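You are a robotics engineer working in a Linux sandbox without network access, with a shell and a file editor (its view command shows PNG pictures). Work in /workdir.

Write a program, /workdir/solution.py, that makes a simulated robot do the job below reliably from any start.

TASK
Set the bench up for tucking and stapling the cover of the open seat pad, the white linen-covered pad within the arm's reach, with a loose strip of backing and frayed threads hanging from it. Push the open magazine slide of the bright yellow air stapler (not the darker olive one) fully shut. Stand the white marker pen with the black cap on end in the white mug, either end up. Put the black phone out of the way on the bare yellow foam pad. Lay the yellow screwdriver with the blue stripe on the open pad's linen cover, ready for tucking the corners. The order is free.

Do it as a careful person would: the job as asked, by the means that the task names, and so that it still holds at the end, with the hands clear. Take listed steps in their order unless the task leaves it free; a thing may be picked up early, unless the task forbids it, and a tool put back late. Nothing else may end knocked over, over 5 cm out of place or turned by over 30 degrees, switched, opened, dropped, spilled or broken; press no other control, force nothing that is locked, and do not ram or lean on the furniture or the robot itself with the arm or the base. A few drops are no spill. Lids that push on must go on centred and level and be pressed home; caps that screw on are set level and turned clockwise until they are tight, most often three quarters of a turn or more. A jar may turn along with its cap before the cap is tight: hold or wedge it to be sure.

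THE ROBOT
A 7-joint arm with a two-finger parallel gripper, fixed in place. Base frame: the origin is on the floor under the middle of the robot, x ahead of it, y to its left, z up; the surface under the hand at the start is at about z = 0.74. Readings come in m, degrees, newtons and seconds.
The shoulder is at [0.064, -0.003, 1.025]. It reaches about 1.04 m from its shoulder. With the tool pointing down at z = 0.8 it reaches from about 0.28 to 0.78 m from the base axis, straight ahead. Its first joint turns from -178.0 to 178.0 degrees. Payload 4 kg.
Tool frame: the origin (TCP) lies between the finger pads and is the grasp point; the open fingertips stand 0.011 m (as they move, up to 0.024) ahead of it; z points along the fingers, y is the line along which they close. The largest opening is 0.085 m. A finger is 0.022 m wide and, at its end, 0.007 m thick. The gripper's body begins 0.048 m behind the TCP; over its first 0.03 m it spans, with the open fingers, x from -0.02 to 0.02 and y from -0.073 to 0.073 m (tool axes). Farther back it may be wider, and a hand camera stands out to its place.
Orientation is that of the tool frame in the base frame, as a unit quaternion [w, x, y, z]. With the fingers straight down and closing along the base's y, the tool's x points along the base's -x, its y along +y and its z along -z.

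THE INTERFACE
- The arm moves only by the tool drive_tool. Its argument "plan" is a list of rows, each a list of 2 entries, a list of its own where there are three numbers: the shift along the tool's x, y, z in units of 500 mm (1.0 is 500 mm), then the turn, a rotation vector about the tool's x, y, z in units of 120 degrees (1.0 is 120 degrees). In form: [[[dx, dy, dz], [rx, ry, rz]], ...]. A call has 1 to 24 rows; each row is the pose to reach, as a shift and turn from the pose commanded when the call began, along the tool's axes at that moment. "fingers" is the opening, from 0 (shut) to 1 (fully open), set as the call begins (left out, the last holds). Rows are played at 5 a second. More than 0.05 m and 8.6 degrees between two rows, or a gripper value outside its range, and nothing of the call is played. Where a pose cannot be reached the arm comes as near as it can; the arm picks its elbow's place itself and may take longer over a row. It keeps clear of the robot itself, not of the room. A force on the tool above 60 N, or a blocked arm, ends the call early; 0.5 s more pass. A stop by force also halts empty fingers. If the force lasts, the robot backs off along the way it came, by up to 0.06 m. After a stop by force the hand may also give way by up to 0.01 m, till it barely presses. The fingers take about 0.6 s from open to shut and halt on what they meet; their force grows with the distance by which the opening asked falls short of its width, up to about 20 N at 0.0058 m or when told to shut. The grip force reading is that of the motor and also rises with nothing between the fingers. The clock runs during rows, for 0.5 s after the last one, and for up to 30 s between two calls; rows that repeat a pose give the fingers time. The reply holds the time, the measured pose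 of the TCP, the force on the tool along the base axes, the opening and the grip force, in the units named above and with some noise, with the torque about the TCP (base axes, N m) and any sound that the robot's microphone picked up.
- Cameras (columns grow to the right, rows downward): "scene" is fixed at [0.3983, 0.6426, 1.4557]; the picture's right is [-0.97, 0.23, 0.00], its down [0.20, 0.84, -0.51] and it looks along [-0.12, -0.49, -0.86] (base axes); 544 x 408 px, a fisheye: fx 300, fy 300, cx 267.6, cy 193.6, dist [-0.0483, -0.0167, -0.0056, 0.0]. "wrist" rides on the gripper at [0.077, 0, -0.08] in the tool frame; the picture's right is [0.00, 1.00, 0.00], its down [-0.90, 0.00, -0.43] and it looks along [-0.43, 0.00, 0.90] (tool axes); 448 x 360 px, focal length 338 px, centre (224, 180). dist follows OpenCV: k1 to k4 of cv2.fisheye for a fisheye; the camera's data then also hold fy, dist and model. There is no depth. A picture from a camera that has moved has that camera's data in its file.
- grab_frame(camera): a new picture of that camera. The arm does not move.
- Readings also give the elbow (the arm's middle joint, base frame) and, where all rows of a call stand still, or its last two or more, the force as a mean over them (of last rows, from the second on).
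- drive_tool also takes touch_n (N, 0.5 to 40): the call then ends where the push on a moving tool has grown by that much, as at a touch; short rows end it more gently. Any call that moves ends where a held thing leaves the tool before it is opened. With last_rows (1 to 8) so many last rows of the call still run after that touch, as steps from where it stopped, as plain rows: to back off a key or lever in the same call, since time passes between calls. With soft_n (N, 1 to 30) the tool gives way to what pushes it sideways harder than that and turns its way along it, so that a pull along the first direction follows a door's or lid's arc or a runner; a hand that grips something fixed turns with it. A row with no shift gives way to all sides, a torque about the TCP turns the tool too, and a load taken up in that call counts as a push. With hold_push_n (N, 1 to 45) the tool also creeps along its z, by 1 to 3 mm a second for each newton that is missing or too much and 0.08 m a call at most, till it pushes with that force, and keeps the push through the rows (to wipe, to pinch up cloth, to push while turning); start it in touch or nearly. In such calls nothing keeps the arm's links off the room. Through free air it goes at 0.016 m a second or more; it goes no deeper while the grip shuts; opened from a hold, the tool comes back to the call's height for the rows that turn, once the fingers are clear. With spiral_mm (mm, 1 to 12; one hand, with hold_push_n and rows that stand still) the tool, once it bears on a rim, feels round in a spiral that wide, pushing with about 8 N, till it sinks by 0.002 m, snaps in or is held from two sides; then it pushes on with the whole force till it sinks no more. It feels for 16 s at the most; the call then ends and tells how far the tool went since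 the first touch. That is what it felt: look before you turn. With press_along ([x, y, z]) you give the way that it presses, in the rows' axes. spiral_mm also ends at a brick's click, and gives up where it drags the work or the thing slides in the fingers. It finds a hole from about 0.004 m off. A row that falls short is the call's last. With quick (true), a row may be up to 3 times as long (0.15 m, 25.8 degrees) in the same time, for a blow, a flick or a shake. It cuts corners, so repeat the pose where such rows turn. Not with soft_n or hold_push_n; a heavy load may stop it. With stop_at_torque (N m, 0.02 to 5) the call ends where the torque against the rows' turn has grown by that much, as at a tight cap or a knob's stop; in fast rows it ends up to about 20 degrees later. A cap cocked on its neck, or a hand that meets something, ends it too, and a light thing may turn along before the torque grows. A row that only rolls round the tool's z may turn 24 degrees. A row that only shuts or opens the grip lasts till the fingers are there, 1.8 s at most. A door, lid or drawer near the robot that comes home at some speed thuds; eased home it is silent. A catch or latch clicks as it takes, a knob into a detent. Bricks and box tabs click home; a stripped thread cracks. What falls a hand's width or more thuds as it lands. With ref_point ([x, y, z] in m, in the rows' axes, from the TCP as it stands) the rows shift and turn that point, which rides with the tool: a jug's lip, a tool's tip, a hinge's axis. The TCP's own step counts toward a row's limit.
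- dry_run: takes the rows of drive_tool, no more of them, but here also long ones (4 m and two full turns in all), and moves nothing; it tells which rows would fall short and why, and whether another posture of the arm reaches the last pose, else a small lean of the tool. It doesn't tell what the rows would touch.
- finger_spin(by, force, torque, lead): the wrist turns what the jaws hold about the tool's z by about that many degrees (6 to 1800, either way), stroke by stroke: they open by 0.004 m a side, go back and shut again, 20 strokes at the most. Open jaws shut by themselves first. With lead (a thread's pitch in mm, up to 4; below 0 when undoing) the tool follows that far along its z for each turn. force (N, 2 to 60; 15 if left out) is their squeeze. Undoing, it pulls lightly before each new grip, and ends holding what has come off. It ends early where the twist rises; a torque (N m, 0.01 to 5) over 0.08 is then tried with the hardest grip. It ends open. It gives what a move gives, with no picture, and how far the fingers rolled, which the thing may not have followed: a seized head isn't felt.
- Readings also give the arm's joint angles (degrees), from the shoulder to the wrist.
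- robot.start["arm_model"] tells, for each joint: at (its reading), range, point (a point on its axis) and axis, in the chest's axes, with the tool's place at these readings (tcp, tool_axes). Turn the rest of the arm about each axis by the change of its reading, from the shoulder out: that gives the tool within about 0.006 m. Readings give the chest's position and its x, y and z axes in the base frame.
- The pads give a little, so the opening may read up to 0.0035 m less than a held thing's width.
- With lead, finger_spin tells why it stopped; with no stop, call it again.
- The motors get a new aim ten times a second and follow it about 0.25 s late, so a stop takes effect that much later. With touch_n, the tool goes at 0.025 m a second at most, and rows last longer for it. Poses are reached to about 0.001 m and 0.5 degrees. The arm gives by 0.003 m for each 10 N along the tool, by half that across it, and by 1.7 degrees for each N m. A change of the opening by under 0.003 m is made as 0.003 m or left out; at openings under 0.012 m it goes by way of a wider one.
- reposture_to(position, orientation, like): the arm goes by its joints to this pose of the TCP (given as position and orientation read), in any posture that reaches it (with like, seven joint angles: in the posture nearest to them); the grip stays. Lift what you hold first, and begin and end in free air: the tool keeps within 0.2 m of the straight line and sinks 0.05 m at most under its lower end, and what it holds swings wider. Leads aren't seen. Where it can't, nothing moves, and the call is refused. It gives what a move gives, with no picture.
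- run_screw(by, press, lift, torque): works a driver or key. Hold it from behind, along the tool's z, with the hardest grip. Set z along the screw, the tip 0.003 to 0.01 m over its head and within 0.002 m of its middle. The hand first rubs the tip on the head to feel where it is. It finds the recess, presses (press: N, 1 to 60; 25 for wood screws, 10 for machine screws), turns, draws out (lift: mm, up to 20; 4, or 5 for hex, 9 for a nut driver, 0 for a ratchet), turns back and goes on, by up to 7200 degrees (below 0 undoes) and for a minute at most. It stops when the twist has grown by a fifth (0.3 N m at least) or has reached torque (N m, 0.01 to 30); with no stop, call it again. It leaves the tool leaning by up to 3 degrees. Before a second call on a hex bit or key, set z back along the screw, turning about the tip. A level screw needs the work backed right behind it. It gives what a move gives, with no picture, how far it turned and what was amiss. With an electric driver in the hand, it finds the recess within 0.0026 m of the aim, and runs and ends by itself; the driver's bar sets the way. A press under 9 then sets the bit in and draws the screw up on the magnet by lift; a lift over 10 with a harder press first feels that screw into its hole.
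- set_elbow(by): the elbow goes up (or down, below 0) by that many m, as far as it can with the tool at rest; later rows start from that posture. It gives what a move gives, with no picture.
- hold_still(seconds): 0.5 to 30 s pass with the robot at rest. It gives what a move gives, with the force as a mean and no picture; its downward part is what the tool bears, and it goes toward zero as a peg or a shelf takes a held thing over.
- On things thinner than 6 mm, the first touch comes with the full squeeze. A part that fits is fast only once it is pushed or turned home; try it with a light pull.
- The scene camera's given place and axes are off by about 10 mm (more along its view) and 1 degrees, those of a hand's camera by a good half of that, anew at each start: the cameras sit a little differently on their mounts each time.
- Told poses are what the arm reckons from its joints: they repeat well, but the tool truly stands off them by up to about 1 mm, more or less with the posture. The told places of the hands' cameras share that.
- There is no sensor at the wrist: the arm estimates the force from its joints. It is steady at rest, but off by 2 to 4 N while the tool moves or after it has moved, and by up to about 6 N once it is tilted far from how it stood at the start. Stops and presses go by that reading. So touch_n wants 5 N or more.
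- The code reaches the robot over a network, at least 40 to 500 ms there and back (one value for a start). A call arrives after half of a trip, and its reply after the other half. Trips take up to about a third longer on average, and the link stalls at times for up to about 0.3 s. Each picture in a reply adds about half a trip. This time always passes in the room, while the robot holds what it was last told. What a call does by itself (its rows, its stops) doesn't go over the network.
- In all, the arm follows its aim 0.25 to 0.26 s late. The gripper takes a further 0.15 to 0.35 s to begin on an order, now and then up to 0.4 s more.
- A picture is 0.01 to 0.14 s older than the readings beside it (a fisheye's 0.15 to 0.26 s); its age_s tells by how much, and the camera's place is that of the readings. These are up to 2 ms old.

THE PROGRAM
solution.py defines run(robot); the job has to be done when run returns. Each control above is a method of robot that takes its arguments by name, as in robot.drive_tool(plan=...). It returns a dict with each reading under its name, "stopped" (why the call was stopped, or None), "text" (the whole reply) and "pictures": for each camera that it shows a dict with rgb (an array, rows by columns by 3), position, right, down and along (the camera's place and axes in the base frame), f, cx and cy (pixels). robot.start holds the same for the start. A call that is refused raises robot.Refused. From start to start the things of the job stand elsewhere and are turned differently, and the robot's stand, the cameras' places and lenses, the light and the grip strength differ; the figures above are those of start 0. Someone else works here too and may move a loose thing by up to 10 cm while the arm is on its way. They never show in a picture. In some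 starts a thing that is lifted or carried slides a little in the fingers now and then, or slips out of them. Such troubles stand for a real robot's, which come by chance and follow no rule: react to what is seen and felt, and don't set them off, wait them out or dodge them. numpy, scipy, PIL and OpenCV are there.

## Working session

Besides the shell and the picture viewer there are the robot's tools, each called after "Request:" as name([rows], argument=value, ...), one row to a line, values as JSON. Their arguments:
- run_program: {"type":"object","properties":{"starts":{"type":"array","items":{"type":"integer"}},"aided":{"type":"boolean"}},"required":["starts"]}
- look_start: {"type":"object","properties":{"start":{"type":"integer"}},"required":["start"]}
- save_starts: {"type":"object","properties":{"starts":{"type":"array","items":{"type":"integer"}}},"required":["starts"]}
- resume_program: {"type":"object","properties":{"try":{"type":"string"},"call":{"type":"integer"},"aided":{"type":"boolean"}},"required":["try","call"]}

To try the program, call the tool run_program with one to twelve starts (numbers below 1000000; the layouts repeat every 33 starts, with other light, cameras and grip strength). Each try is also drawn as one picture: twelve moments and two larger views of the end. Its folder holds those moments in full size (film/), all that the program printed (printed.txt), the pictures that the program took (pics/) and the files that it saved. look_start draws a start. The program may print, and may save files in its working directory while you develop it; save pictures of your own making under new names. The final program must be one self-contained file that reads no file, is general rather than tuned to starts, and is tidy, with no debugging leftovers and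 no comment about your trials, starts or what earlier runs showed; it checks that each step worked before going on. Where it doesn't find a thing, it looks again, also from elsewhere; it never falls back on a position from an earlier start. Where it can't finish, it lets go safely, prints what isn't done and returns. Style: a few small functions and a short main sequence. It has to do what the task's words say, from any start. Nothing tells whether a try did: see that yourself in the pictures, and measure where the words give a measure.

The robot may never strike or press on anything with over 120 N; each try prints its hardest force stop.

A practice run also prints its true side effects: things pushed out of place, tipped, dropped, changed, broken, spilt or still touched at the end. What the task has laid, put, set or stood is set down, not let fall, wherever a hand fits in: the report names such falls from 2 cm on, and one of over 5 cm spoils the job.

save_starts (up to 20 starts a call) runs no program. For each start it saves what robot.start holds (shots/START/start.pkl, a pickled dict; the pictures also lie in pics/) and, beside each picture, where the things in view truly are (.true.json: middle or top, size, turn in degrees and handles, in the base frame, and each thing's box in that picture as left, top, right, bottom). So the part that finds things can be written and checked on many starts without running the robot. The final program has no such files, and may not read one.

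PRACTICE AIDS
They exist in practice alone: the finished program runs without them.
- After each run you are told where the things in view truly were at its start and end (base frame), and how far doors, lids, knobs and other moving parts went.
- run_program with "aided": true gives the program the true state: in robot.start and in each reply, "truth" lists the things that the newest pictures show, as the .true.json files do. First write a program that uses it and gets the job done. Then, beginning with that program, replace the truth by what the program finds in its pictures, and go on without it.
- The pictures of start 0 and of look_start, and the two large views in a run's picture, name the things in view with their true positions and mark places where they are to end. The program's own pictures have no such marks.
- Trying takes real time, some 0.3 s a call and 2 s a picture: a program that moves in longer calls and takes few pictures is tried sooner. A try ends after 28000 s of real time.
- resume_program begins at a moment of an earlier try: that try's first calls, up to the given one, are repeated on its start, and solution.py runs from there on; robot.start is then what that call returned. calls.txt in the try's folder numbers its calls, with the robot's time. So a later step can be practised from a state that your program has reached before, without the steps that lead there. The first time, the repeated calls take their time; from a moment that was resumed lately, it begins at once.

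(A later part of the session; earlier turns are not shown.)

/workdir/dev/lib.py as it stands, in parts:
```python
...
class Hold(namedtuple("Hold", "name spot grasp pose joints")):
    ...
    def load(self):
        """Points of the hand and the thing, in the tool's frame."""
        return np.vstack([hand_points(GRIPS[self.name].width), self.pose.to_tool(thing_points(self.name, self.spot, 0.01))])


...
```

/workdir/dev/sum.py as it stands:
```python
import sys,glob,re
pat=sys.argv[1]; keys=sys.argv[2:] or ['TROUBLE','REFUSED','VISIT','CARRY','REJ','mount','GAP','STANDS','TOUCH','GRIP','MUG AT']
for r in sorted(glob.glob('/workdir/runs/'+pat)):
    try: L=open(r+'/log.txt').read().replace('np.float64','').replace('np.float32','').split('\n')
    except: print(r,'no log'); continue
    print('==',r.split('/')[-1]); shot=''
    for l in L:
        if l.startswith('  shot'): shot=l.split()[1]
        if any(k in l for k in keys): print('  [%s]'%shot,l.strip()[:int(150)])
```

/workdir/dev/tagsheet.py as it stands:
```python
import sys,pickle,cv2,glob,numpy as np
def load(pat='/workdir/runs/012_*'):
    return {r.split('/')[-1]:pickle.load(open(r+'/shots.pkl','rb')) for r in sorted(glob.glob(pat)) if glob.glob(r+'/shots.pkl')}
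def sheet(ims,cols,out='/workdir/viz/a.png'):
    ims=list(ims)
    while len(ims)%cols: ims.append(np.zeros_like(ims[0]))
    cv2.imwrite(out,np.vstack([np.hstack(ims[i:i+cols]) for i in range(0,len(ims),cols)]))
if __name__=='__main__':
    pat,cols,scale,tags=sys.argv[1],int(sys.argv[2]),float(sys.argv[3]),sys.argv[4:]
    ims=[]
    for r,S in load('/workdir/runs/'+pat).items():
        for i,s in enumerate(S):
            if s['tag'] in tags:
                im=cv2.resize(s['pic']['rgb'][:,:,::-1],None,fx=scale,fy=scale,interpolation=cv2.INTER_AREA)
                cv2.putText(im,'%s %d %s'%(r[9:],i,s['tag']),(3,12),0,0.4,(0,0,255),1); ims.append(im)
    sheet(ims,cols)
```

```bash
cd /workdir && cat dev/show.py dev/ev.py; python3 dev/sum.py '018_start34' TROUBLE 'sight marker' 'sight mug' 'MUG AT' plan mount 'TRUE MOVE' | head -90
```

```text
import sys; sys.path.insert(0,'/workdir/dev')
from ev import *
# show.py cols scale run:idx,idx ...   (overlay = what was known after that shot)
ims=[]
for a in sys.argv[3:]:
    r,idx=a.split(':'); S=pickle.load(open('/workdir/runs/%s/shots.pkl'%r,'rb'))
    for i in map(int,idx.split(',')):
        im=draw(view_of(S[i]),things_of(S[min(i+1,len(S)-1)]),float(sys.argv[2]))
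        cv2.putText(im,'%s %d %s'%(r,i,S[i]['tag']),(3,12),0,0.4,(0,255,255),1); ims.append(im)
tagsheet.sheet(ims,int(sys.argv[1]))
import sys,time; sys.path.insert(0,'/workdir/dev')
from lib import *
import tagsheet, pickle
np.set_printoptions(linewidth=200,suppress=True,precision=2)
def views_of(S,mount=None):
    bench=np.array([105.,115,135]); out=[]
    for s in S:
        bench=bench_colour(s['pic']['rgb'],bench)
        out.append(View(s['pic'],Pose(*s['pose']),s['opening'],bench,s['mount'] if mount is None else mount))
    return out
def view_of(s): return View(s['pic'],Pose(*s['pose']),s['opening'],s['colour'],s['mount'])
def things_of(s): return {k:Spot(*v) for k,v in s['things'].items()}
def draw(view,things,scale=1,free=None):
    im=cv2.resize(view.rgb[:,:,::-1],None,fx=scale,fy=scale,interpolation=cv2.INTER_CUBIC)
    for n,sp in (things.items() if isinstance(things,dict) else things):
        for pts in PART_POINTS.get(n,()):
            uv=(view.project(sp.pose.to_base(pts))+0.5)*scale-0.5
            cv2.polylines(im,[cv2.convexHull(np.rint(16*uv).astype(np.int32))],True,(0,0,255),1,cv2.LINE_AA,4)
    m=cv2.resize(view.free if free is None else free,None,fx=scale,fy=scale,interpolation=cv2.INTER_NEAREST)
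    cv2.drawContours(im,cv2.findContours(1-m,cv2.RETR_LIST,cv2.CHAIN_APPROX_NONE)[0],-1,(0,255,0),1)
    return im
def err(n,a,t):
    u,v=t.own(a.at()); k=SYMMETRY.get(n,1); return np.array([u*1000,v*1000,np.degrees(wrap((a.yaw-t.yaw)*k)/k)])
== 018_start34
  [6] sight mug q 0.91 seen 1.00 ok [ 0.676 -0.328  5.798  0.74 ] err 3.8 1.9 0.2
  [6] sight marker q 0.70 seen 1.00 ok [ 0.614 -0.478  0.92   0.74 ] err -3.3 4.6 -0.3
  [12] mount [-4.06 -3.26 -3.11  0.11  0.2  -0.28] [-0.8  0.7  2.1  0.2 -0.3 -2.2  0.9  0.3  0.7  0.1  0.2  1.4 -0.5 -0.9
  [12] sight mug q 0.90 seen 1.00 ok [ 0.673 -0.329  5.796  0.74 ] err 1.1 -0.9 0.1
  [12] sight marker q 0.70 seen 1.00 ok [ 0.62  -0.479  0.937  0.74 ] err -0.8 -0.2 0.7
  [17] plan screwdriver [array([ 0.766, -0.052,  1.   ]), array([10.,  0.]), array([ 13.,  50.,  -0.,  62.,   5.,  60., -29.]), array([0.513, 0.516, 0.828]),
  [20] TRUE MOVE screwdriver [0.675 0.137 2.915 0.74 ] [ 0.527  0.465 -1.274  0.796]
  [22] plan phone [array([1., 0., 1.]), array([40.,  0.]), array([  -0.,   40.,    0.,  109., -118.,  -47.,   45.]), array([ 0.977, -0.073,  0.814]), array([
  [25] TRUE MOVE phone [ 0.518 -0.27   1.658  0.74 ] [ 0.977 -0.072  3.054  0.793]
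  [26] sight mug q 0.82 seen 1.00 ok [ 0.673 -0.328  5.799  0.74 ] err 1.0 0.2 0.3
  [26] sight marker q 0.73 seen 1.00 ok [ 0.619 -0.479  0.908  0.74 ] err -1.1 0.3 -1.0
  [28] sight marker q 0.82 seen 1.00 ok [ 0.62  -0.478  0.908  0.74 ] err -0.5 -0.1 -1.0
  [28] plan marker [array([2.82 , 0.043, 1.   ]), array([0., 7.]), array([-37.,  62.,  -0.,  36.,   0.,  76., -91.]), array([ 0.657, -0.339,  0.858]), array(
  [29] sight marker q 0.84 seen 0.50 ok [ 0.598 -0.507  4.049  0.74 ] err -36.3 0.6 179.0
  [29] TROUBLE marker the marker has moved
  [30] sight mug q 0.81 seen 1.00 ok [ 0.673 -0.327  5.784  0.74 ] err 0.6 0.5 -0.6
  [30] sight marker q 0.73 seen 1.00 ok [ 0.619 -0.479  0.906  0.74 ] err -1.5 0.4 -1.1
  [32] sight marker q 0.83 seen 1.00 ok [ 0.619 -0.479  7.185  0.74 ] err -1.3 -0.3 -1.3
  [32] plan marker [array([2.835, 0.043, 1.   ]), array([0., 7.]), array([-37.,  62.,  -0.,  35.,   0.,  76., -91.]), array([ 0.657, -0.338,  0.858]), array(
  [33] sight marker q 0.83 seen 0.50 ok [ 0.598 -0.506  4.055  0.74 ] err -36.1 0.6 179.3
  [33] TROUBLE marker the marker has moved
  [34] sight mug q 0.83 seen 1.00 ok [ 0.673 -0.328  5.796  0.74 ] err 1.0 -0.1 0.1
  [34] sight marker q 0.72 seen 1.00 ok [ 0.618 -0.48   0.907  0.74 ] err -2.2 0.3 -1.0
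  [36] sight marker q 0.83 seen 1.00 ok [ 0.62  -0.479  7.19   0.74 ] err -0.9 -0.4 -1.0
  [36] plan marker [array([2.829, 0.043, 1.   ]), array([0., 7.]), array([-37.,  62.,  -0.,  36.,   0.,  76., -91.]), array([ 0.657, -0.339,  0.858]), array(
  [37] sight marker q 0.83 seen 0.50 ok [ 0.598 -0.506  4.048  0.74 ] err -36.1 0.6 178.9
  [37] TROUBLE marker the marker has moved
  [41] sight mug q 0.80 seen 1.00 ok [ 0.673 -0.328  5.786  0.74 ] err 0.8 0.3 -0.5
  [41] sight marker q 0.73 seen 1.00 ok [ 0.619 -0.479  0.907  0.74 ] err -2.0 0.3 -1.0
  [43] sight marker q 0.82 seen 1.00 ok [ 0.62  -0.479  7.184  0.74 ] err -0.9 -0.5 -1.4
  [43] plan marker [array([2.841, 0.043, 1.   ]), array([0., 7.]), array([-37.,  62.,  -0.,  35.,   0.,  76., -91.]), array([ 0.657, -0.339,  0.858]), array(
  [44] sight marker q 0.81 seen 0.50 ok [ 0.622 -0.476  0.91   0.74 ] err 2.6 0.1 -0.9
  [45] sight marker q 0.76 seen 0.50 ok [ 0.623 -0.475  0.903  0.74 ] err 4.1 -0.3 -1.2
  [46] TRUE MOVE marker [ 0.62  -0.478  0.925  0.74 ] [ 0.672 -0.329  2.496  0.797]
  [46] MUG AT [1.   0.   0.08 1.  ] [14122.     0.  2156.  6150.] Match(quality=(0.38387240262648015), seen=(0.16666667), spot=Spot(x=(0.6028064286529935), y
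  [46] TROUBLE marker the mug has moved
  [47] TRUE MOVE marker [ 0.672 -0.329  2.496  0.797] [ 0.619 -0.478  0.908  0.74 ]
  [47] sight mug q 0.81 seen 1.00 ok [ 0.673 -0.328  5.787  0.74 ] err 1.2 0.4 -0.4
  [47] sight marker q 0.72 seen 1.00 ok [ 0.619 -0.479  0.9    0.74 ] err -1.3 -0.6 -0.4
  [49] sight marker q 0.83 seen 1.00 ok [ 0.619 -0.479  0.901  0.74 ] err -0.5 -0.7 -0.4
  [49] plan marker [array([2.822, 0.043, 1.   ]), array([0., 7.]), array([-37.,  62.,  -0.,  36.,   0.,  76., -91.]), array([ 0.658, -0.339,  0.858]), array(
  [50] sight marker q 0.83 seen 0.50 ok [ 0.597 -0.507  4.049  0.74 ] err -36.7 -0.5 -180.0
  [50] TROUBLE marker the marker has moved
  [51] sight mug q 0.82 seen 1.00 ok [ 0.673 -0.328  5.796  0.74 ] err 1.1 0.3 0.1
  [51] sight marker q 0.71 seen 1.00 ok [ 0.618 -0.479  0.907  0.74 ] err -1.6 -0.3 -0.0
  [53] sight marker q 0.82 seen 1.00 ok [ 0.619 -0.48   0.898  0.74 ] err -1.5 -0.7 -0.6
  [53] plan marker [array([2.828, 0.043, 1.   ]), array([0., 7.]), array([-37.,  62.,  -0.,  36.,   0.,  76., -91.]), array([ 0.657, -0.339,  0.858]), array(
  [54] sight marker q 0.80 seen 0.50 ok [ 0.621 -0.477  0.897  0.74 ] err 2.4 -0.9 -0.6
  [55] sight marker q 0.76 seen 0.50 ok [ 0.623 -0.476  0.893  0.74 ] err 4.2 -1.4 -0.8
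  [55] TROUBLE marker the thing slipped out of the fingers
  [56] TRUE MOVE marker [ 0.619 -0.478  0.908  0.74 ] [ 0.635 -0.465  0.925  0.74 ]
  [59] sight mug q 0.81 seen 1.00 ok [ 0.673 -0.328  5.799  0.74 ] err 1.2 0.3 0.2
  [59] sight marker q 0.74 seen 1.00 ok [ 0.634 -0.467  0.91   0.74 ] err -2.0 0.0 -0.8
  [61] sight marker q 0.83 seen 1.00 ok [ 0.634 -0.466  0.904  0.74 ] err -1.8 0.1 -1.2
  [61] plan marker [array([ 2.68 , -0.043,  0.   ]), array([ 20., -14.]), array([-56.,  60.,   0.,  44., -25.,  70., 118.]), array([ 0.675, -0.304,  0.862]),
  [62] sight marker q 0.81 seen 0.83 ok [ 0.635 -0.465  0.902  0.74 ] err 0.4 0.1 -1.3
  [63] sight marker q 0.79 seen 0.83 ok [ 0.635 -0.465  0.899  0.74 ] err -0.0 0.5 -1.5
  [64] TRUE MOVE marker [ 0.635 -0.465  0.925  0.74 ] [ 0.673 -0.33  -1.885  0.795]
  [64] MUG AT [1.   0.77 0.65 1.  ] [7057. 3658. 2667. 7642.] Match(quality=(0.45782115630512066), seen=(0.5), spot=Spot(x=(0.6716613749495138), y=(-0.329648
  [65] sight mug q 0.75 seen 1.00 ok [ 0.673 -0.327  5.783  0.74 ] err 0.9 0.5 -0.7
```

```bash
cd /workdir && python3 dev/show.py 3 1.2 018_start35:22,23,24 018_start39:28,29,38 018_start34:29,46,64
```

```text
(no output)
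```

View /workdir/viz/a.png

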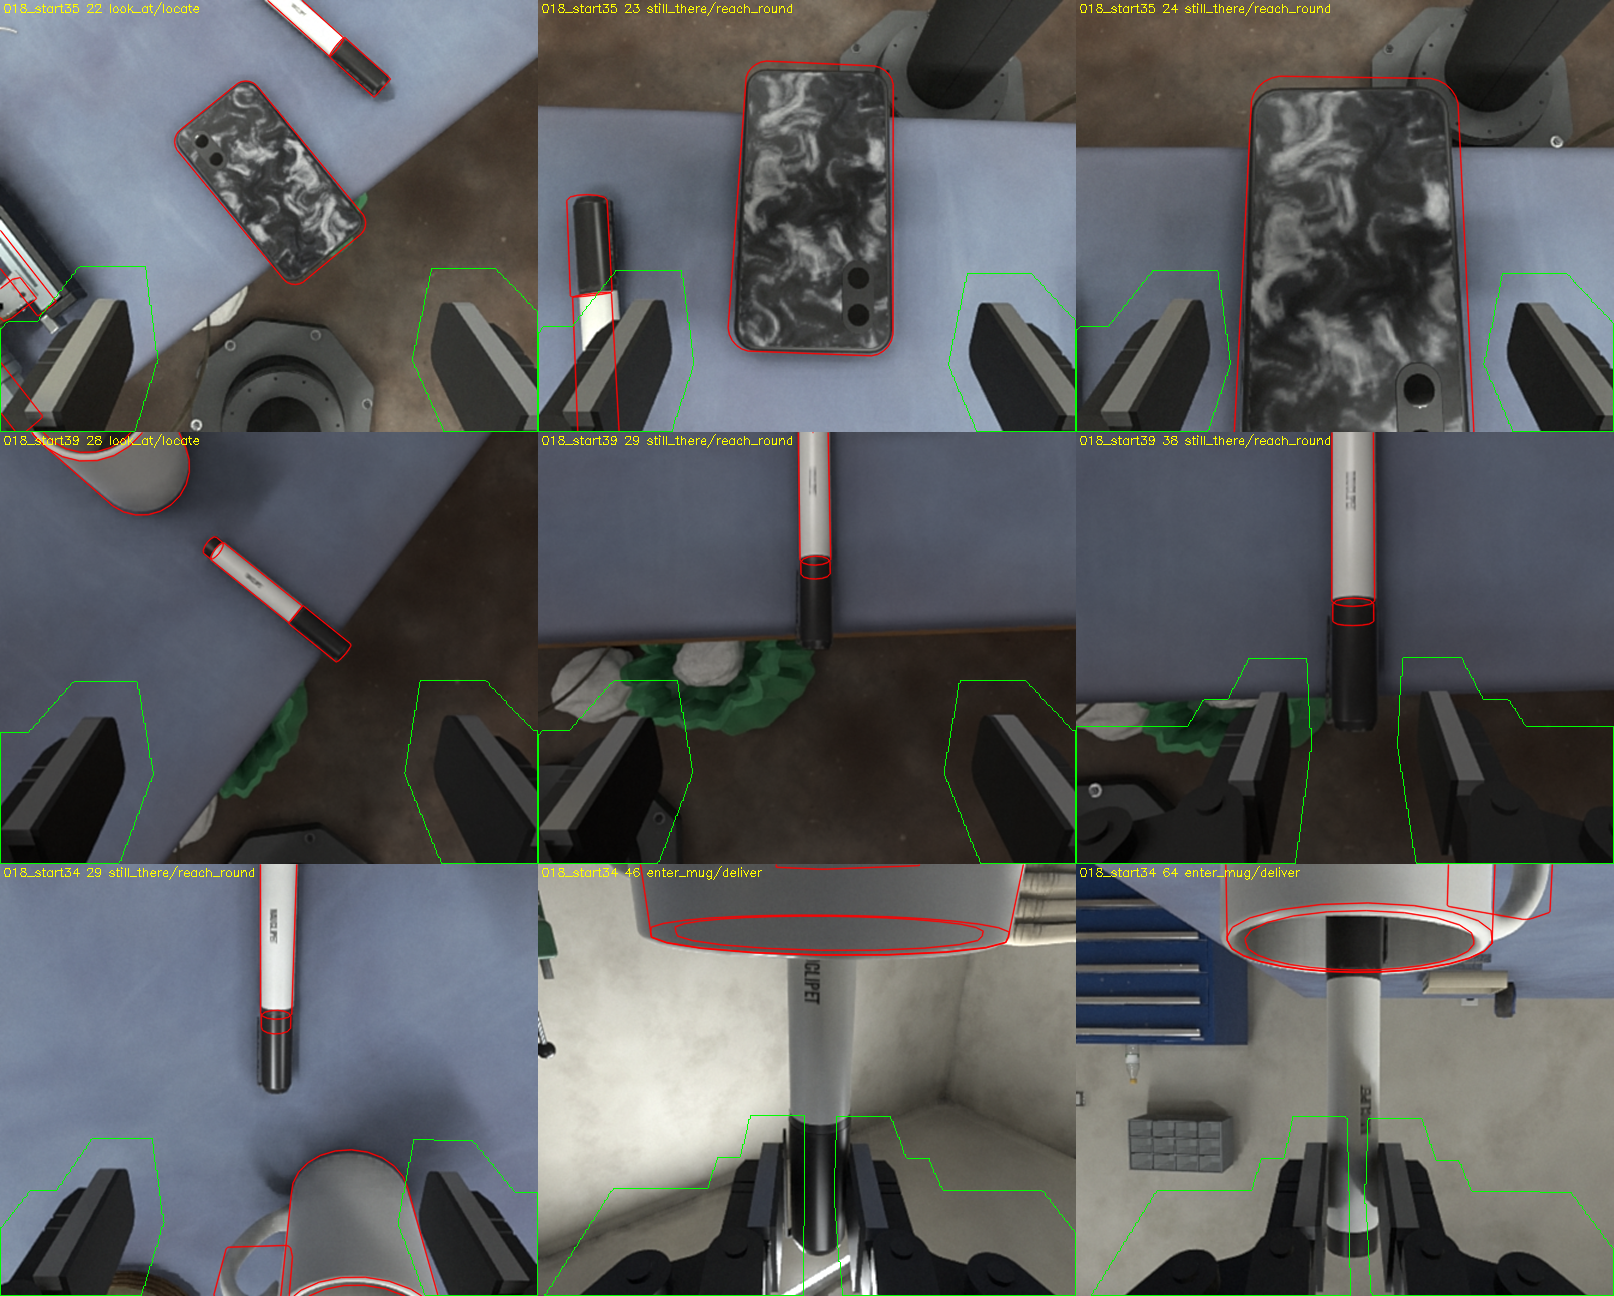

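```bash
cd /workdir && for r in 018_start66 018_start53; do echo == $r; grep -n -B14 -A1 'TROUBLE.*slipped' runs/$r/log.txt | cut -c1-220 | sed 's/np.float64//g'; done
```

```text
== 018_start66
139-   t=225.5 [0.5358, 0.1956, 0.7891] F [1.5, 2.0, 0.8] w 0.0848 [47, 53, 4, 90, 44, 57, -135]   
140-  shot 24 still_there/reach_round
141-    sight phone q 0.98 seen 0.50 ok [0.549 0.173 2.108 0.74 ] err -0.5 -0.8 -0.2
142-   t=228.8 [0.5359, 0.1955, 0.7891] F [1.5, 2.1, 0.8] w 0.0848 [47, 53, 4, 90, 44, 57, -135]   
143-   t=231.2 [0.5485, 0.1739, 0.7576] F [1.7, 2.0, 1.9] w 0.0848 [45, 56, 6, 92, 46, 52, -136]   
144-   t=233.2 [0.5488, 0.1736, 0.7579] F [1.8, 1.5, 1.9] w 0.0799 [45, 56, 6, 92, 46, 52, -136]   
145-GRIP phone 0.0799
146-   t=234.2 [0.549, 0.1734, 0.7615] F [1.5, 0.5, -1.5] w 0.0799 [45, 56, 6, 92, 46, 52, -136]   
147-   t=235.4 [0.5484, 0.1737, 0.778] F [1.0, 1.1, -1.4] w 0.0799 [45, 54, 6, 92, 45, 53, -134]   
148-dry every row is in reach
149-   t=237.4 [0.5561, 0.1967, 0.7929] F [1.6, 0.5, 1.1] w 0.0295 [42, 52, 1, 89, 45, 55, -126] NOT ARRIVED 0.1426 30.5 stopped in row 5: the held thing left the tool; the commanded pose is  
150-   t=239.8 [0.5562, 0.1967, 0.7929] F [1.4, 0.5, 1.0] w 0.0853 [42, 52, 1, 89, 45, 55, -126]   
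151-   t=241.0 [0.546, 0.2118, 0.8167] F [1.5, 1.5, 0.1] w 0.0853 [44, 50, 1, 88, 43, 59, -125]   
152-   t=242.4 [0.5204, 0.2524, 0.8811] F [2.3, 2.1, 1.9] w 0.0853 [48, 45, -1, 83, 39, 69, -122]   
153:TROUBLE phone the thing slipped out of the fingers
154-   t=243.8 [0.5327, 0.2658, 0.9872] F [2.4, 1.9, 3.0] w 0.0853 [47, 33, -2, 83, 40, 69, -122]   
--
171-  shot 28 still_there/reach_round
172-    sight phone q 0.99 seen 0.50 ok [0.55  0.179 2.125 0.74 ] err -1.3 -0.8 -0.2
173-   t=285.3 [0.5355, 0.2016, 0.7886] F [1.3, 1.1, 2.4] w 0.0853 [48, 53, 5, 90, 44, 56, -134]   
174-   t=287.7 [0.5496, 0.1795, 0.7575] F [1.4, 1.2, 2.0] w 0.0853 [45, 56, 5, 91, 46, 52, -136]   
175-   t=289.7 [0.5494, 0.1799, 0.7579] F [2.3, 1.2, 2.5] w 0.0799 [45, 56, 5, 91, 47, 52, -136]   
176-GRIP phone 0.0799
177-   t=290.7 [0.5492, 0.1797, 0.7613] F [2.3, 0.2, -0.5] w 0.0799 [45, 56, 5, 91, 46, 52, -136]   
178-   t=291.9 [0.5491, 0.1799, 0.7783] F [1.7, 0.4, -0.8] w 0.0799 [45, 54, 5, 91, 46, 54, -134]   
179-dry every row is in reach
180-   t=296.6 [0.6163, 0.3233, 0.8519] F [0.9, 0.4, -0.6] w 0.0799 [36, 51, -12, 71, 42, 58, -91]   
181-   t=300.7 [0.6845, 0.4518, 0.8503] F [2.1, 0.5, 0.9] w 0.0424 [32, 60, -23, 56, 46, 49, -60] NOT ARRIVED 0.0233 5.3 stopped in row 18: the held thing left the tool; the commanded pose is 
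182-   t=303.3 [0.6848, 0.4516, 0.8503] F [2.1, 0.2, 0.7] w 0.0848 [32, 60, -23, 56, 46, 49, -60]   
183-   t=304.5 [0.671, 0.4493, 0.877] F [2.0, 0.6, 0.3] w 0.0848 [32, 56, -23, 58, 45, 51, -60]   
184-   t=305.9 [0.6338, 0.4414, 0.9484] F [0.5, 0.2, 1.6] w 0.0848 [33, 48, -24, 62, 42, 55, -60]   
185:TROUBLE phone the thing slipped out of the fingers
186-   t=306.9 [0.6366, 0.4437, 0.9856] F [2.4, 0.4, -0.6] w 0.0848 [33, 45, -24, 62, 42, 55, -60]   
--
234-   t=390.7 [0.6081, 0.0718, 0.8033] F [2.1, 2.3, 1.7] w 0.0379 [25, 43, 5, 103, 51, 30, -108]   
235-  shot 37 still_there/reach_round
236-    sight marker q 0.87 seen 0.89 ok [0.663 0.024 5.561 0.74 ] err 0.2 0.8 -1.4
237-   t=394.1 [0.608, 0.0721, 0.8036] F [2.0, 2.4, 1.6] w 0.0379 [25, 43, 5, 103, 52, 30, -108]   
238-   t=396.5 [0.6229, 0.0593, 0.7673] F [0.8, 1.7, 0.9] w 0.0379 [24, 48, 6, 101, 56, 26, -111]   
239-   t=398.5 [0.6229, 0.0592, 0.7686] F [0.8, 1.2, 0.7] w 0.0168 [24, 48, 6, 101, 56, 26, -111]   
240-GRIP marker 0.0168
241-   t=399.4 [0.6228, 0.0593, 0.772] F [0.7, 0.6, 0.2] w 0.0168 [24, 48, 6, 101, 55, 27, -111]   
242-   t=400.6 [0.623, 0.0592, 0.7881] F [1.1, 1.0, 0.2] w 0.0168 [23, 46, 4, 101, 54, 29, -108]   
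243-dry every row is in reach
244-   t=402.4 [0.6262, 0.0599, 0.8892] F [1.5, 1.2, 2.9] w 0.0 [18, 36, -3, 97, 46, 42, -91] NOT ARRIVED 0.0522 58.0 stopped in row 6: the held thing left the tool; the commanded pose is  
245-   t=404.6 [0.6258, 0.0601, 0.8894] F [1.6, 0.3, 3.1] w 0.044 [18, 36, -3, 97, 46, 41, -91]   
246-   t=405.8 [0.6148, 0.0705, 0.9155] F [2.6, 1.5, 0.6] w 0.044 [19, 32, -4, 97, 44, 45, -89]   
247-   t=407.1 [0.5838, 0.0969, 0.9846] F [3.7, 1.3, 0.5] w 0.044 [22, 25, -7, 94, 39, 55, -86]   
248:TROUBLE marker the thing slipped out of the fingers
249-   t=409.1 [0.5839, 0.0969, 0.9843] F [3.8, 1.2, 0.5] w 0.0853 [22, 25, -7, 94, 39, 55, -86]   
--
271-   t=455.1 [0.6004, 0.0792, 0.8027] F [0.9, 2.8, 1.9] w 0.0377 [26, 43, 4, 102, 51, 32, -110]   
272-  shot 42 still_there/reach_round
273-    sight marker q 0.88 seen 0.88 ok [0.653 0.029 5.535 0.74 ] err 0.4 0.2 -0.8
274-   t=458.4 [0.6002, 0.0794, 0.8031] F [1.0, 2.8, 1.8] w 0.0377 [26, 43, 4, 102, 51, 32, -110]   
275-   t=460.8 [0.6151, 0.0648, 0.7687] F [0.3, 2.6, 1.5] w 0.0377 [25, 48, 6, 101, 53, 28, -112]   
276-   t=463.0 [0.615, 0.0648, 0.7686] F [0.2, 3.0, 1.4] w 0.0168 [25, 48, 6, 102, 54, 27, -112]   
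277-GRIP marker 0.0168
278-   t=463.9 [0.6149, 0.0646, 0.7727] F [0.9, 2.1, -0.1] w 0.0168 [25, 47, 6, 102, 53, 28, -111]   
279-   t=465.1 [0.6149, 0.065, 0.7888] F [0.8, 2.3, -0.6] w 0.0168 [24, 45, 5, 101, 52, 30, -109]   
280-dry every row is in reach
281-   t=466.5 [0.6151, 0.0639, 0.8706] F [0.6, 2.8, -0.8] w 0.0 [19, 37, -2, 98, 46, 40, -98] NOT ARRIVED 0.0657 62.1 stopped in row 4: the held thing left the tool; the commanded pose is  
282-   t=468.5 [0.6151, 0.0641, 0.8705] F [0.6, 2.3, -0.6] w 0.0448 [19, 37, -2, 98, 46, 40, -98]   
283-   t=469.7 [0.6034, 0.0739, 0.8969] F [3.4, 1.2, -1.4] w 0.0448 [20, 34, -3, 98, 44, 44, -96]   
284-   t=470.9 [0.5747, 0.1007, 0.9664] F [2.3, -1.7, 0.0] w 0.0444 [23, 26, -6, 96, 39, 54, -93]   
285:TROUBLE marker the thing slipped out of the fingers
286-   t=471.7 [0.576, 0.1017, 0.9842] F [1.5, 0.5, -0.3] w 0.0444 [23, 24, -6, 96, 39, 54, -93]   
== 018_start53
137-   t=227.3 [0.5722, 0.0058, 0.7886] F [-0.4, 0.2, 0.2] w 0.0849 [-26, 49, -5, 104, -59, 43, 138]   
138-  shot 24 still_there/reach_round
139-    sight phone q 0.92 seen 0.50 ok [0.583 0.029 1.148 0.74 ] err 1.2 0.7 -0.2
140-   t=230.8 [0.5722, 0.0056, 0.789] F [-0.1, 0.1, -0.1] w 0.0849 [-26, 49, -5, 103, -59, 44, 138]   
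141-   t=233.2 [0.582, 0.0291, 0.7582] F [-0.7, 0.1, 0.2] w 0.0849 [-23, 53, -6, 103, -64, 40, 141]   
142-   t=235.3 [0.5821, 0.0284, 0.7582] F [0.5, -0.5, 0.0] w 0.08 [-23, 53, -6, 103, -63, 40, 141]   
143-GRIP phone 0.08
144-   t=236.3 [0.5827, 0.0287, 0.7617] F [-0.1, 0.1, -2.6] w 0.08 [-23, 52, -6, 102, -63, 41, 140]   
145-   t=237.5 [0.5828, 0.0291, 0.7783] F [-0.6, -1.4, -2.4] w 0.08 [-23, 50, -5, 103, -62, 42, 138]   
146-dry every row is in reach
147-   t=239.4 [0.5999, 0.0419, 0.7934] F [0.2, -0.4, 1.3] w 0.0129 [-18, 49, -3, 99, -58, 44, 130] NOT ARRIVED 0.1064 7.0 stopped in row 5: the held thing left the tool; the commanded pose is  
148-   t=241.8 [0.5997, 0.042, 0.7932] F [0.4, -0.8, 1.6] w 0.0851 [-18, 49, -3, 99, -58, 44, 130]   
149-   t=243.3 [0.5924, 0.0241, 0.8172] F [0.1, 0.0, 0.6] w 0.0851 [-20, 46, -2, 99, -56, 47, 128]   
150-   t=244.5 [0.5718, -0.0215, 0.8791] F [0.6, 0.0, 0.6] w 0.0851 [-24, 39, 1, 98, -50, 56, 124]   
151:TROUBLE phone the thing slipped out of the fingers
152-   t=246.0 [0.5916, -0.0299, 0.9901] F [0.5, -0.5, -0.2] w 0.0851 [-24, 26, 2, 98, -50, 56, 123]   
--
171-    sight phone q 0.92 seen 0.51 ok [0.587 0.033 1.137 0.74 ] err 0.7 -0.1 0.2
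172-   t=287.4 [0.5755, 0.0082, 0.7887] F [0.3, -0.6, 1.6] w 0.0851 [-25, 49, -5, 103, -60, 43, 138]   
173-   t=289.8 [0.5867, 0.0323, 0.7579] F [-0.4, -1.0, 0.1] w 0.0851 [-23, 53, -7, 102, -63, 39, 140]   
174-   t=291.8 [0.5866, 0.0315, 0.7581] F [-1.4, -0.8, 0.6] w 0.08 [-23, 53, -7, 102, -63, 39, 140]   
175-GRIP phone 0.08
176-   t=292.9 [0.5863, 0.0314, 0.7617] F [0.6, -1.4, -3.2] w 0.08 [-23, 53, -7, 102, -63, 39, 139]   
177-   t=294.1 [0.5869, 0.0317, 0.7781] F [-0.1, 0.3, -1.8] w 0.08 [-23, 50, -6, 103, -62, 40, 137]   
178-dry every row is in reach
179-   t=299.0 [0.6771, 0.1186, 0.7953] F [-0.1, -1.1, -0.8] w 0.08 [-2, 52, 4, 84, -52, 44, 103]   
180-   t=303.6 [0.7559, 0.2616, 0.8448] F [0.0, -1.7, -1.4] w 0.08 [18, 56, 14, 64, -46, 46, 70]   
181-   t=306.3 [0.7765, 0.3369, 0.8431] F [-0.5, -0.7, 1.7] w 0.0297 [26, 60, 18, 56, -46, 45, 59] NOT ARRIVED 0.1223 6.7 stopped in row 9: the held thing left the tool; the commanded pose is  
182-   t=308.9 [0.7765, 0.3369, 0.843] F [0.4, -0.8, 1.1] w 0.0851 [26, 60, 18, 56, -46, 44, 59]   
183-   t=310.4 [0.7664, 0.3242, 0.8678] F [-0.4, -0.1, -0.3] w 0.0851 [25, 56, 17, 60, -46, 45, 60]   
184-   t=311.7 [0.7395, 0.291, 0.9368] F [-0.3, -0.9, -0.2] w 0.0851 [24, 47, 18, 66, -43, 49, 60]   
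185:TROUBLE phone the thing slipped out of the fingers
186-   t=312.8 [0.7437, 0.2925, 0.9877] F [0.2, 0.2, -0.4] w 0.0851 [25, 43, 19, 65, -44, 50, 60]   
--
227-    sight marker q 0.84 seen 0.93 ok [ 0.691 -0.072  6.032  0.74 ] err 1.1 1.9 -1.4
228-   t=386.5 [0.587, -0.0458, 0.8641] F [-1.1, -2.0, 1.0] w 0.0375 [0, 29, 1, 117, 52, 8, -64]   
229-   t=390.0 [0.6209, -0.0544, 0.8029] F [-1.2, -1.7, 1.3] w 0.0375 [7, 40, 14, 113, 52, -2, -66]   
230-  shot 37 still_there/reach_round
231-    sight marker q 0.87 seen 0.90 ok [ 0.69  -0.072  6.032  0.74 ] err 1.0 2.0 -1.4
232-   t=393.4 [0.6209, -0.0546, 0.8029] F [-1.0, -1.6, 1.5] w 0.0375 [7, 40, 14, 113, 52, -2, -66]   
233-   t=395.9 [0.6407, -0.0596, 0.7685] F [-1.1, -1.6, 1.7] w 0.0375 [8, 46, 17, 110, 50, -6, -65]   
234-   t=397.9 [0.6406, -0.0596, 0.7686] F [-1.2, -1.6, 1.9] w 0.0168 [9, 46, 17, 110, 50, -6, -65]   
235-GRIP marker 0.0168
236-   t=398.9 [0.6403, -0.0592, 0.7722] F [-0.9, -1.8, 0.2] w 0.0168 [8, 45, 16, 110, 50, -6, -65]   
237-   t=400.1 [0.6405, -0.0595, 0.7892] F [0.2, -1.5, -0.5] w 0.0 [5, 43, 12, 110, 51, -2, -65] NOT ARRIVED 0.0008 0.2 stopped in row 3: the held thing left the tool; the commanded pose is  
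238-   t=402.3 [0.6405, -0.0595, 0.7891] F [-0.2, -2.0, -0.9] w 0.0444 [5, 43, 12, 110, 51, -2, -65]   
239-   t=403.8 [0.6258, -0.0561, 0.815] F [-0.7, -2.0, 0.7] w 0.0444 [3, 38, 8, 112, 52, 1, -64]   
240-   t=405.1 [0.5876, -0.0453, 0.8842] F [-1.3, -1.3, -0.4] w 0.0444 [-5, 27, -5, 116, 48, 12, -58]   
241:TROUBLE marker the thing slipped out of the fingers
242-   t=406.6 [0.6033, -0.0469, 0.9786] F [0.2, -0.7, -0.2] w 0.0444 [-5, 16, -5, 116, 46, 12, -57]   
```

```bash
cd /workdir && python3 dev/sum.py '018_start66' TROUBLE 'sight phone' 'TRUE MOVE' GRIP | tail -n +10 | head -60;  python3 dev/sum.py '018_start53' TROUBLE 'sight phone' 'TRUE MOVE' GRIP | tail -n +10 | head -50
```

```text
  [20] TRUE MOVE screwdriver [ 0.42   0.528 -0.785  0.74 ] [0.081 0.716 1.134 0.796]
  [22] sight phone q 0.96 seen 1.00 ok [0.549 0.173 2.106 0.74 ] err 0.0 -0.7 -0.4
  [23] sight phone q 0.96 seen 1.00 ok [0.55  0.172 2.104 0.74 ] err 0.7 -1.0 -0.5
  [24] sight phone q 0.98 seen 0.50 ok [0.549 0.173 2.108 0.74 ] err -0.5 -0.8 -0.2
  [24] GRIP phone 0.0799
  [24] TROUBLE phone the thing slipped out of the fingers
  [25] TRUE MOVE phone [ 0.55   0.173 -1.03   0.74 ] [ 0.551  0.178 -1.012  0.74 ]
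  [26] sight phone q 0.96 seen 1.00 ok [0.55  0.179 2.121 0.74 ] err -1.2 -0.2 -0.5
  [27] sight phone q 0.97 seen 1.00 ok [0.55  0.178 2.126 0.74 ] err -0.1 -0.8 -0.2
  [28] sight phone q 0.99 seen 0.50 ok [0.55  0.179 2.125 0.74 ] err -1.3 -0.8 -0.2
  [28] GRIP phone 0.0799
  [28] TROUBLE phone the thing slipped out of the fingers
  [29] TRUE MOVE phone [ 0.551  0.178 -1.012  0.74 ] [0.672 0.437 0.07  0.777]
  [29] sight phone q 0.70 seen 1.00 ok [0.67  0.437 0.061 0.796] err -1.8 -0.1 -0.5
  [30] sight phone q 0.72 seen 1.00 ok [0.673 0.436 0.093 0.796] err 0.5 -1.1 1.3
  [31] sight phone q 0.73 seen 1.00 ok [0.675 0.436 0.091 0.796] err 2.9 -1.3 1.2
  [32] sight phone q 0.83 seen 0.50 ok [0.671 0.439 0.038 0.796] err -1.3 2.0 -1.8
  [32] GRIP phone 0.0
  [32] TROUBLE phone the fingers did not close on the phone
  [33] TRUE MOVE phone [0.672 0.437 0.07  0.777] [0.671 0.399 0.175 0.738]
  [37] GRIP marker 0.0168
  [37] TROUBLE marker the thing slipped out of the fingers
  [38] TRUE MOVE marker [ 0.662  0.024 -0.698  0.74 ] [ 0.653  0.029 -0.733  0.74 ]
  [42] GRIP marker 0.0168
  [42] TROUBLE marker the thing slipped out of the fingers
  [43] TRUE MOVE marker [ 0.653  0.029 -0.733  0.74 ] [ 0.645  0.036 -0.733  0.74 ]
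  [47] GRIP marker 0.0168
  [48] TRUE MOVE marker [ 0.645  0.036 -0.733  0.74 ] [ 0.796  0.073 -2.409  0.795]
  [53] sight phone q 0.58 seen 0.75 ok [ 0.672  0.398 -3.263  0.796] err 1.2 -1.2 -16.9
  [54] sight phone q 0.60 seen 1.00 ok [0.677 0.4   0.037 0.796] err 6.0 -0.5 -7.9
  [55] sight phone q 0.61 seen 1.00 ok [ 0.68   0.4   -3.068  0.796] err 9.4 -0.5 -5.8
  [56] sight phone q 0.74 seen 0.50 ok [0.669 0.402 0.035 0.796] err -1.9 3.4 -8.0
  [56] GRIP phone 0.0
  [56] TROUBLE phone the fingers did not close on the phone
  [57] TRUE MOVE phone [0.671 0.399 0.175 0.738] [ 0.67   0.369 -0.017  0.738]
  [57] sight phone q 0.55 seen 0.75 ok [ 0.67   0.368 -3.385  0.796] err 0.2 -0.7 -13.0
  [58] sight phone q 0.51 seen 1.00 REJ [0.674 0.37  2.988 0.796] err 4.4 0.6 -7.8
  [59] sight phone q 0.48 seen 1.00 REJ [0.678 0.369 3.13  0.796] err 8.1 0.4 0.4
  [59] TROUBLE phone the phone has moved
  [60] sight phone q 0.54 seen 0.75 ok [ 0.67   0.367 -3.359  0.796] err -0.2 -1.9 -11.4
  [61] sight phone q 0.51 seen 1.00 REJ [ 0.675  0.37  -3.256  0.796] err 4.7 1.3 -5.5
  [62] sight phone q 0.48 seen 1.00 REJ [ 0.678  0.369 -3.151  0.796] err 8.2 0.0 0.4
  [63] sight phone q 0.60 seen 0.50 ok [0.663 0.378 2.973 0.796] err -6.7 9.2 -8.7
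  [63] TROUBLE phone the phone has moved
  [69] sight phone q 0.50 seen 1.00 REJ [0.672 0.371 3.021 0.796] err 1.5 2.4 -5.9
  [70] sight phone q 0.49 seen 1.00 REJ [0.676 0.371 3.06  0.796] err 5.6 2.6 -3.7
  [71] sight phone q 0.59 seen 0.50 ok [ 0.663  0.364 -3.195  0.796] err -6.8 -4.8 -2.0
  [71] GRIP phone 0.0
  [71] TROUBLE phone the fingers did not close on the phone
  [72] sight phone q 0.55 seen 0.75 ok [ 0.671  0.367 -3.42   0.796] err 1.2 -1.9 -13.9
  [73] sight phone q 0.51 seen 1.00 REJ [0.676 0.369 2.97  0.796] err 6.4 0.6 -7.8
  [74] sight phone q 0.47 seen 1.00 REJ [ 0.678  0.368 -3.189  0.796] err 8.2 -0.3 -0.7
  [74] TROUBLE phone the phone has moved
  [75] sight phone q 0.55 seen 0.75 ok [ 0.67   0.367 -3.395  0.796] err 0.2 -2.3 -12.5
  [76] sight phone q 0.51 seen 1.00 REJ [0.674 0.37  2.992 0.796] err 4.4 0.7 -6.6
  [77] sight phone q 0.48 seen 1.00 REJ [0.676 0.367 3.    0.796] err 6.3 -1.5 -6.1
  [78] sight phone q 0.59 seen 0.50 ok [0.664 0.378 2.944 0.796] err -6.5 8.9 -9.3
  [78] GRIP phone 0.0
  [78] TROUBLE phone the fingers did not close on the phone
  [79] TRUE MOVE phone [ 0.67   0.369 -0.035  0.738] [ 0.662  0.341 -0.14   0.738]
  [20] TRUE MOVE screwdriver [ 0.331  0.33  -2.374  0.74 ] [ 0.216  0.567 -2.025  0.796]
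  [22] sight phone q 0.79 seen 1.00 ok [0.582 0.03  1.142 0.74 ] err 1.8 1.4 -0.6
  [23] sight phone q 0.77 seen 1.00 ok [0.583 0.029 1.137 0.74 ] err 0.8 0.5 -0.9
  [24] sight phone q 0.92 seen 0.50 ok [0.583 0.029 1.148 0.74 ] err 1.2 0.7 -0.2
  [24] GRIP phone 0.08
  [24] TROUBLE phone the thing slipped out of the fingers
  [25] TRUE MOVE phone [0.583 0.028 1.152 0.74 ] [0.587 0.032 1.134 0.74 ]
  [26] sight phone q 0.80 seen 1.00 ok [0.587 0.033 1.135 0.74 ] err 0.7 0.5 0.0
  [27] sight phone q 0.78 seen 1.00 ok [0.587 0.033 1.132 0.74 ] err 0.8 -0.0 -0.2
  [28] sight phone q 0.92 seen 0.51 ok [0.587 0.033 1.137 0.74 ] err 0.7 -0.1 0.2
  [28] GRIP phone 0.08
  [28] TROUBLE phone the thing slipped out of the fingers
  [29] TRUE MOVE phone [0.587 0.032 1.134 0.74 ] [0.765 0.319 0.855 0.739]
  [29] sight phone q 0.61 seen 1.00 ok [0.77  0.328 0.81  0.796] err 9.9 2.2 -2.6
  [30] sight phone q 0.60 seen 1.00 ok [0.768 0.326 0.886 0.796] err 7.7 2.1 1.8
  [31] sight phone q 0.63 seen 1.00 ok [0.771 0.329 0.883 0.796] err 11.6 2.1 1.6
  [32] sight phone q 0.30 seen 0.50 REJ [0.771 0.321 1.049 0.796] err 5.4 -2.6 11.1
  [32] TROUBLE phone the phone has moved
  [37] GRIP marker 0.0168
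  [37] TROUBLE marker the thing slipped out of the fingers
  [42] GRIP marker 0.0168
  [43] TRUE MOVE marker [ 0.688 -0.073 -0.262  0.74 ] [ 0.911 -0.055  0.506  0.793]
  [48] sight phone q 0.58 seen 1.00 ok [0.772 0.329 0.802 0.796] err 12.2 1.7 -3.0
  [49] sight phone q 0.60 seen 1.00 ok [0.772 0.331 0.871 0.796] err 13.4 2.2 0.9
  [50] sight phone q 0.63 seen 1.00 ok [0.772 0.329 0.897 0.796] err 12.7 1.4 2.4
  [51] TROUBLE phone the phone has moved
  [52] sight phone q 0.59 seen 1.00 ok [0.772 0.331 0.84  0.796] err 13.7 2.6 -0.9
  [53] sight phone q 0.60 seen 1.00 ok [0.773 0.332 0.875 0.796] err 15.1 2.5 1.1
  [54] sight phone q 0.64 seen 1.00 ok [0.772 0.331 0.878 0.796] err 13.7 2.6 1.3
  [55] sight phone q 0.36 seen 0.50 REJ [0.77  0.32  1.044 0.796] err 4.0 -2.9 10.8
  [55] TROUBLE phone the phone has moved
  [56] sight phone q 0.59 seen 1.00 ok [0.772 0.331 0.853 0.796] err 13.4 2.5 -0.1
  [57] sight phone q 0.61 seen 1.00 ok [0.773 0.33  0.909 0.796] err 14.0 1.3 3.1
  [58] sight phone q 0.64 seen 1.00 ok [0.772 0.33  0.904 0.796] err 13.3 1.9 2.8
  [59] sight phone q 0.50 seen 0.50 REJ [0.77  0.32  1.03  0.796] err 4.0 -2.7 10.0
  [59] TROUBLE phone the phone has moved
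  [64] sight phone q 0.59 seen 1.00 ok [0.771 0.331 0.815 0.796] err 13.1 2.9 -2.3
  [65] sight phone q 0.60 seen 1.00 ok [0.773 0.331 0.884 0.796] err 14.5 1.6 1.6
  [66] sight phone q 0.63 seen 1.00 ok [0.772 0.331 0.87  0.796] err 13.6 3.1 0.8
  [67] TROUBLE phone the phone has moved
  [68] sight phone q 0.59 seen 1.00 ok [0.771 0.331 0.842 0.796] err 13.0 2.9 -0.7
  [69] sight phone q 0.59 seen 1.00 ok [0.771 0.33  0.867 0.796] err 12.2 2.3 0.7
  [70] sight phone q 0.64 seen 1.00 ok [0.772 0.33  0.895 0.796] err 12.7 1.8 2.3
  [71] sight phone q 0.33 seen 0.50 REJ [0.77  0.32  1.041 0.796] err 4.3 -2.8 10.7
  [71] TROUBLE phone the phone has moved
  [72] sight phone q 0.58 seen 1.00 ok [0.772 0.331 0.879 0.796] err 13.5 2.5 1.4
  [73] sight phone q 0.60 seen 1.00 ok [0.773 0.329 0.926 0.796] err 12.2 0.6 4.0
  [74] sight phone q 0.64 seen 1.00 ok [0.771 0.33  0.882 0.796] err 12.5 2.7 1.5
  [75] TROUBLE phone the phone has moved
```

```bash
cd /workdir && python3 dev/show.py 4 0.9 018_start66:29,30,31,32,53,54,56,57 018_start53:29,30,31,32; python3 - <<'E'
import pickle
for r,i in (('018_start66',30),('018_start66',54),('018_start53',30)):
    S=pickle.load(open('/workdir/runs/%s/shots.pkl'%r,'rb'))
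    print([t for t in S[i]['truth'] if 'phone' in t['name'] or 'foam' in t['name']])
E
```

```text
[{'name': 'mobile phone', 'centre': [0.672, 0.437, 0.794], 'size': [0.08, 0.152, 0.01], 'yaw': -86.0, 'tilt': 8, 'foot_top_z': [0.777, 0.811]}, {'name': 'foam of the bare seat pad', 'top': [0.763, 0.623, 0.796], 'size': [0.45, 0.455], 'yaw': -49.0}, {'name': 'seat foam', 'centre': [0.763, 0.623, 0.772], 'corners': [[0.786, 0.919, 0.76], [0.467, 0.641, 0.76], [0.741, 0.327, 0.76], [1.06, 0.604, 0.76]], 'top_z': 0.797}]
[{'name': 'mobile phone', 'centre': [0.671, 0.399, 0.785], 'size': [0.08, 0.152, 0.01], 'yaw': -80.0, 'tilt': 30, 'foot_top_z': [0.738, 0.832]}, {'name': 'foam of the bare seat pad', 'top': [0.763, 0.623, 0.796], 'size': [0.45, 0.455], 'yaw': -49.0}, {'name': 'seat foam', 'centre': [0.763, 0.623, 0.772], 'corners': [[0.786, 0.919, 0.76], [0.467, 0.641, 0.76], [0.741, 0.326, 0.76], [1.06, 0.604, 0.76]], 'top_z': 0.797}]
[{'name': 'mobile phone', 'centre': [0.765, 0.319, 0.788], 'size': [0.08, 0.152, 0.01], 'yaw': -41.0, 'tilt': 33, 'foot_top_z': [0.739, 0.837]}, {'name': 'foam of the bare seat pad', 'top': [0.905, 0.481, 0.796], 'size': [0.45, 0.455], 'yaw': -49.0}, {'name': 'seat foam', 'centre': [0.905, 0.481, 0.772], 'corners': [[0.927, 0.777, 0.76], [0.609, 0.5, 0.76], [0.883, 0.185, 0.76], [1.201, 0.462, 0.76]], 'top_z': 0.797}]
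```

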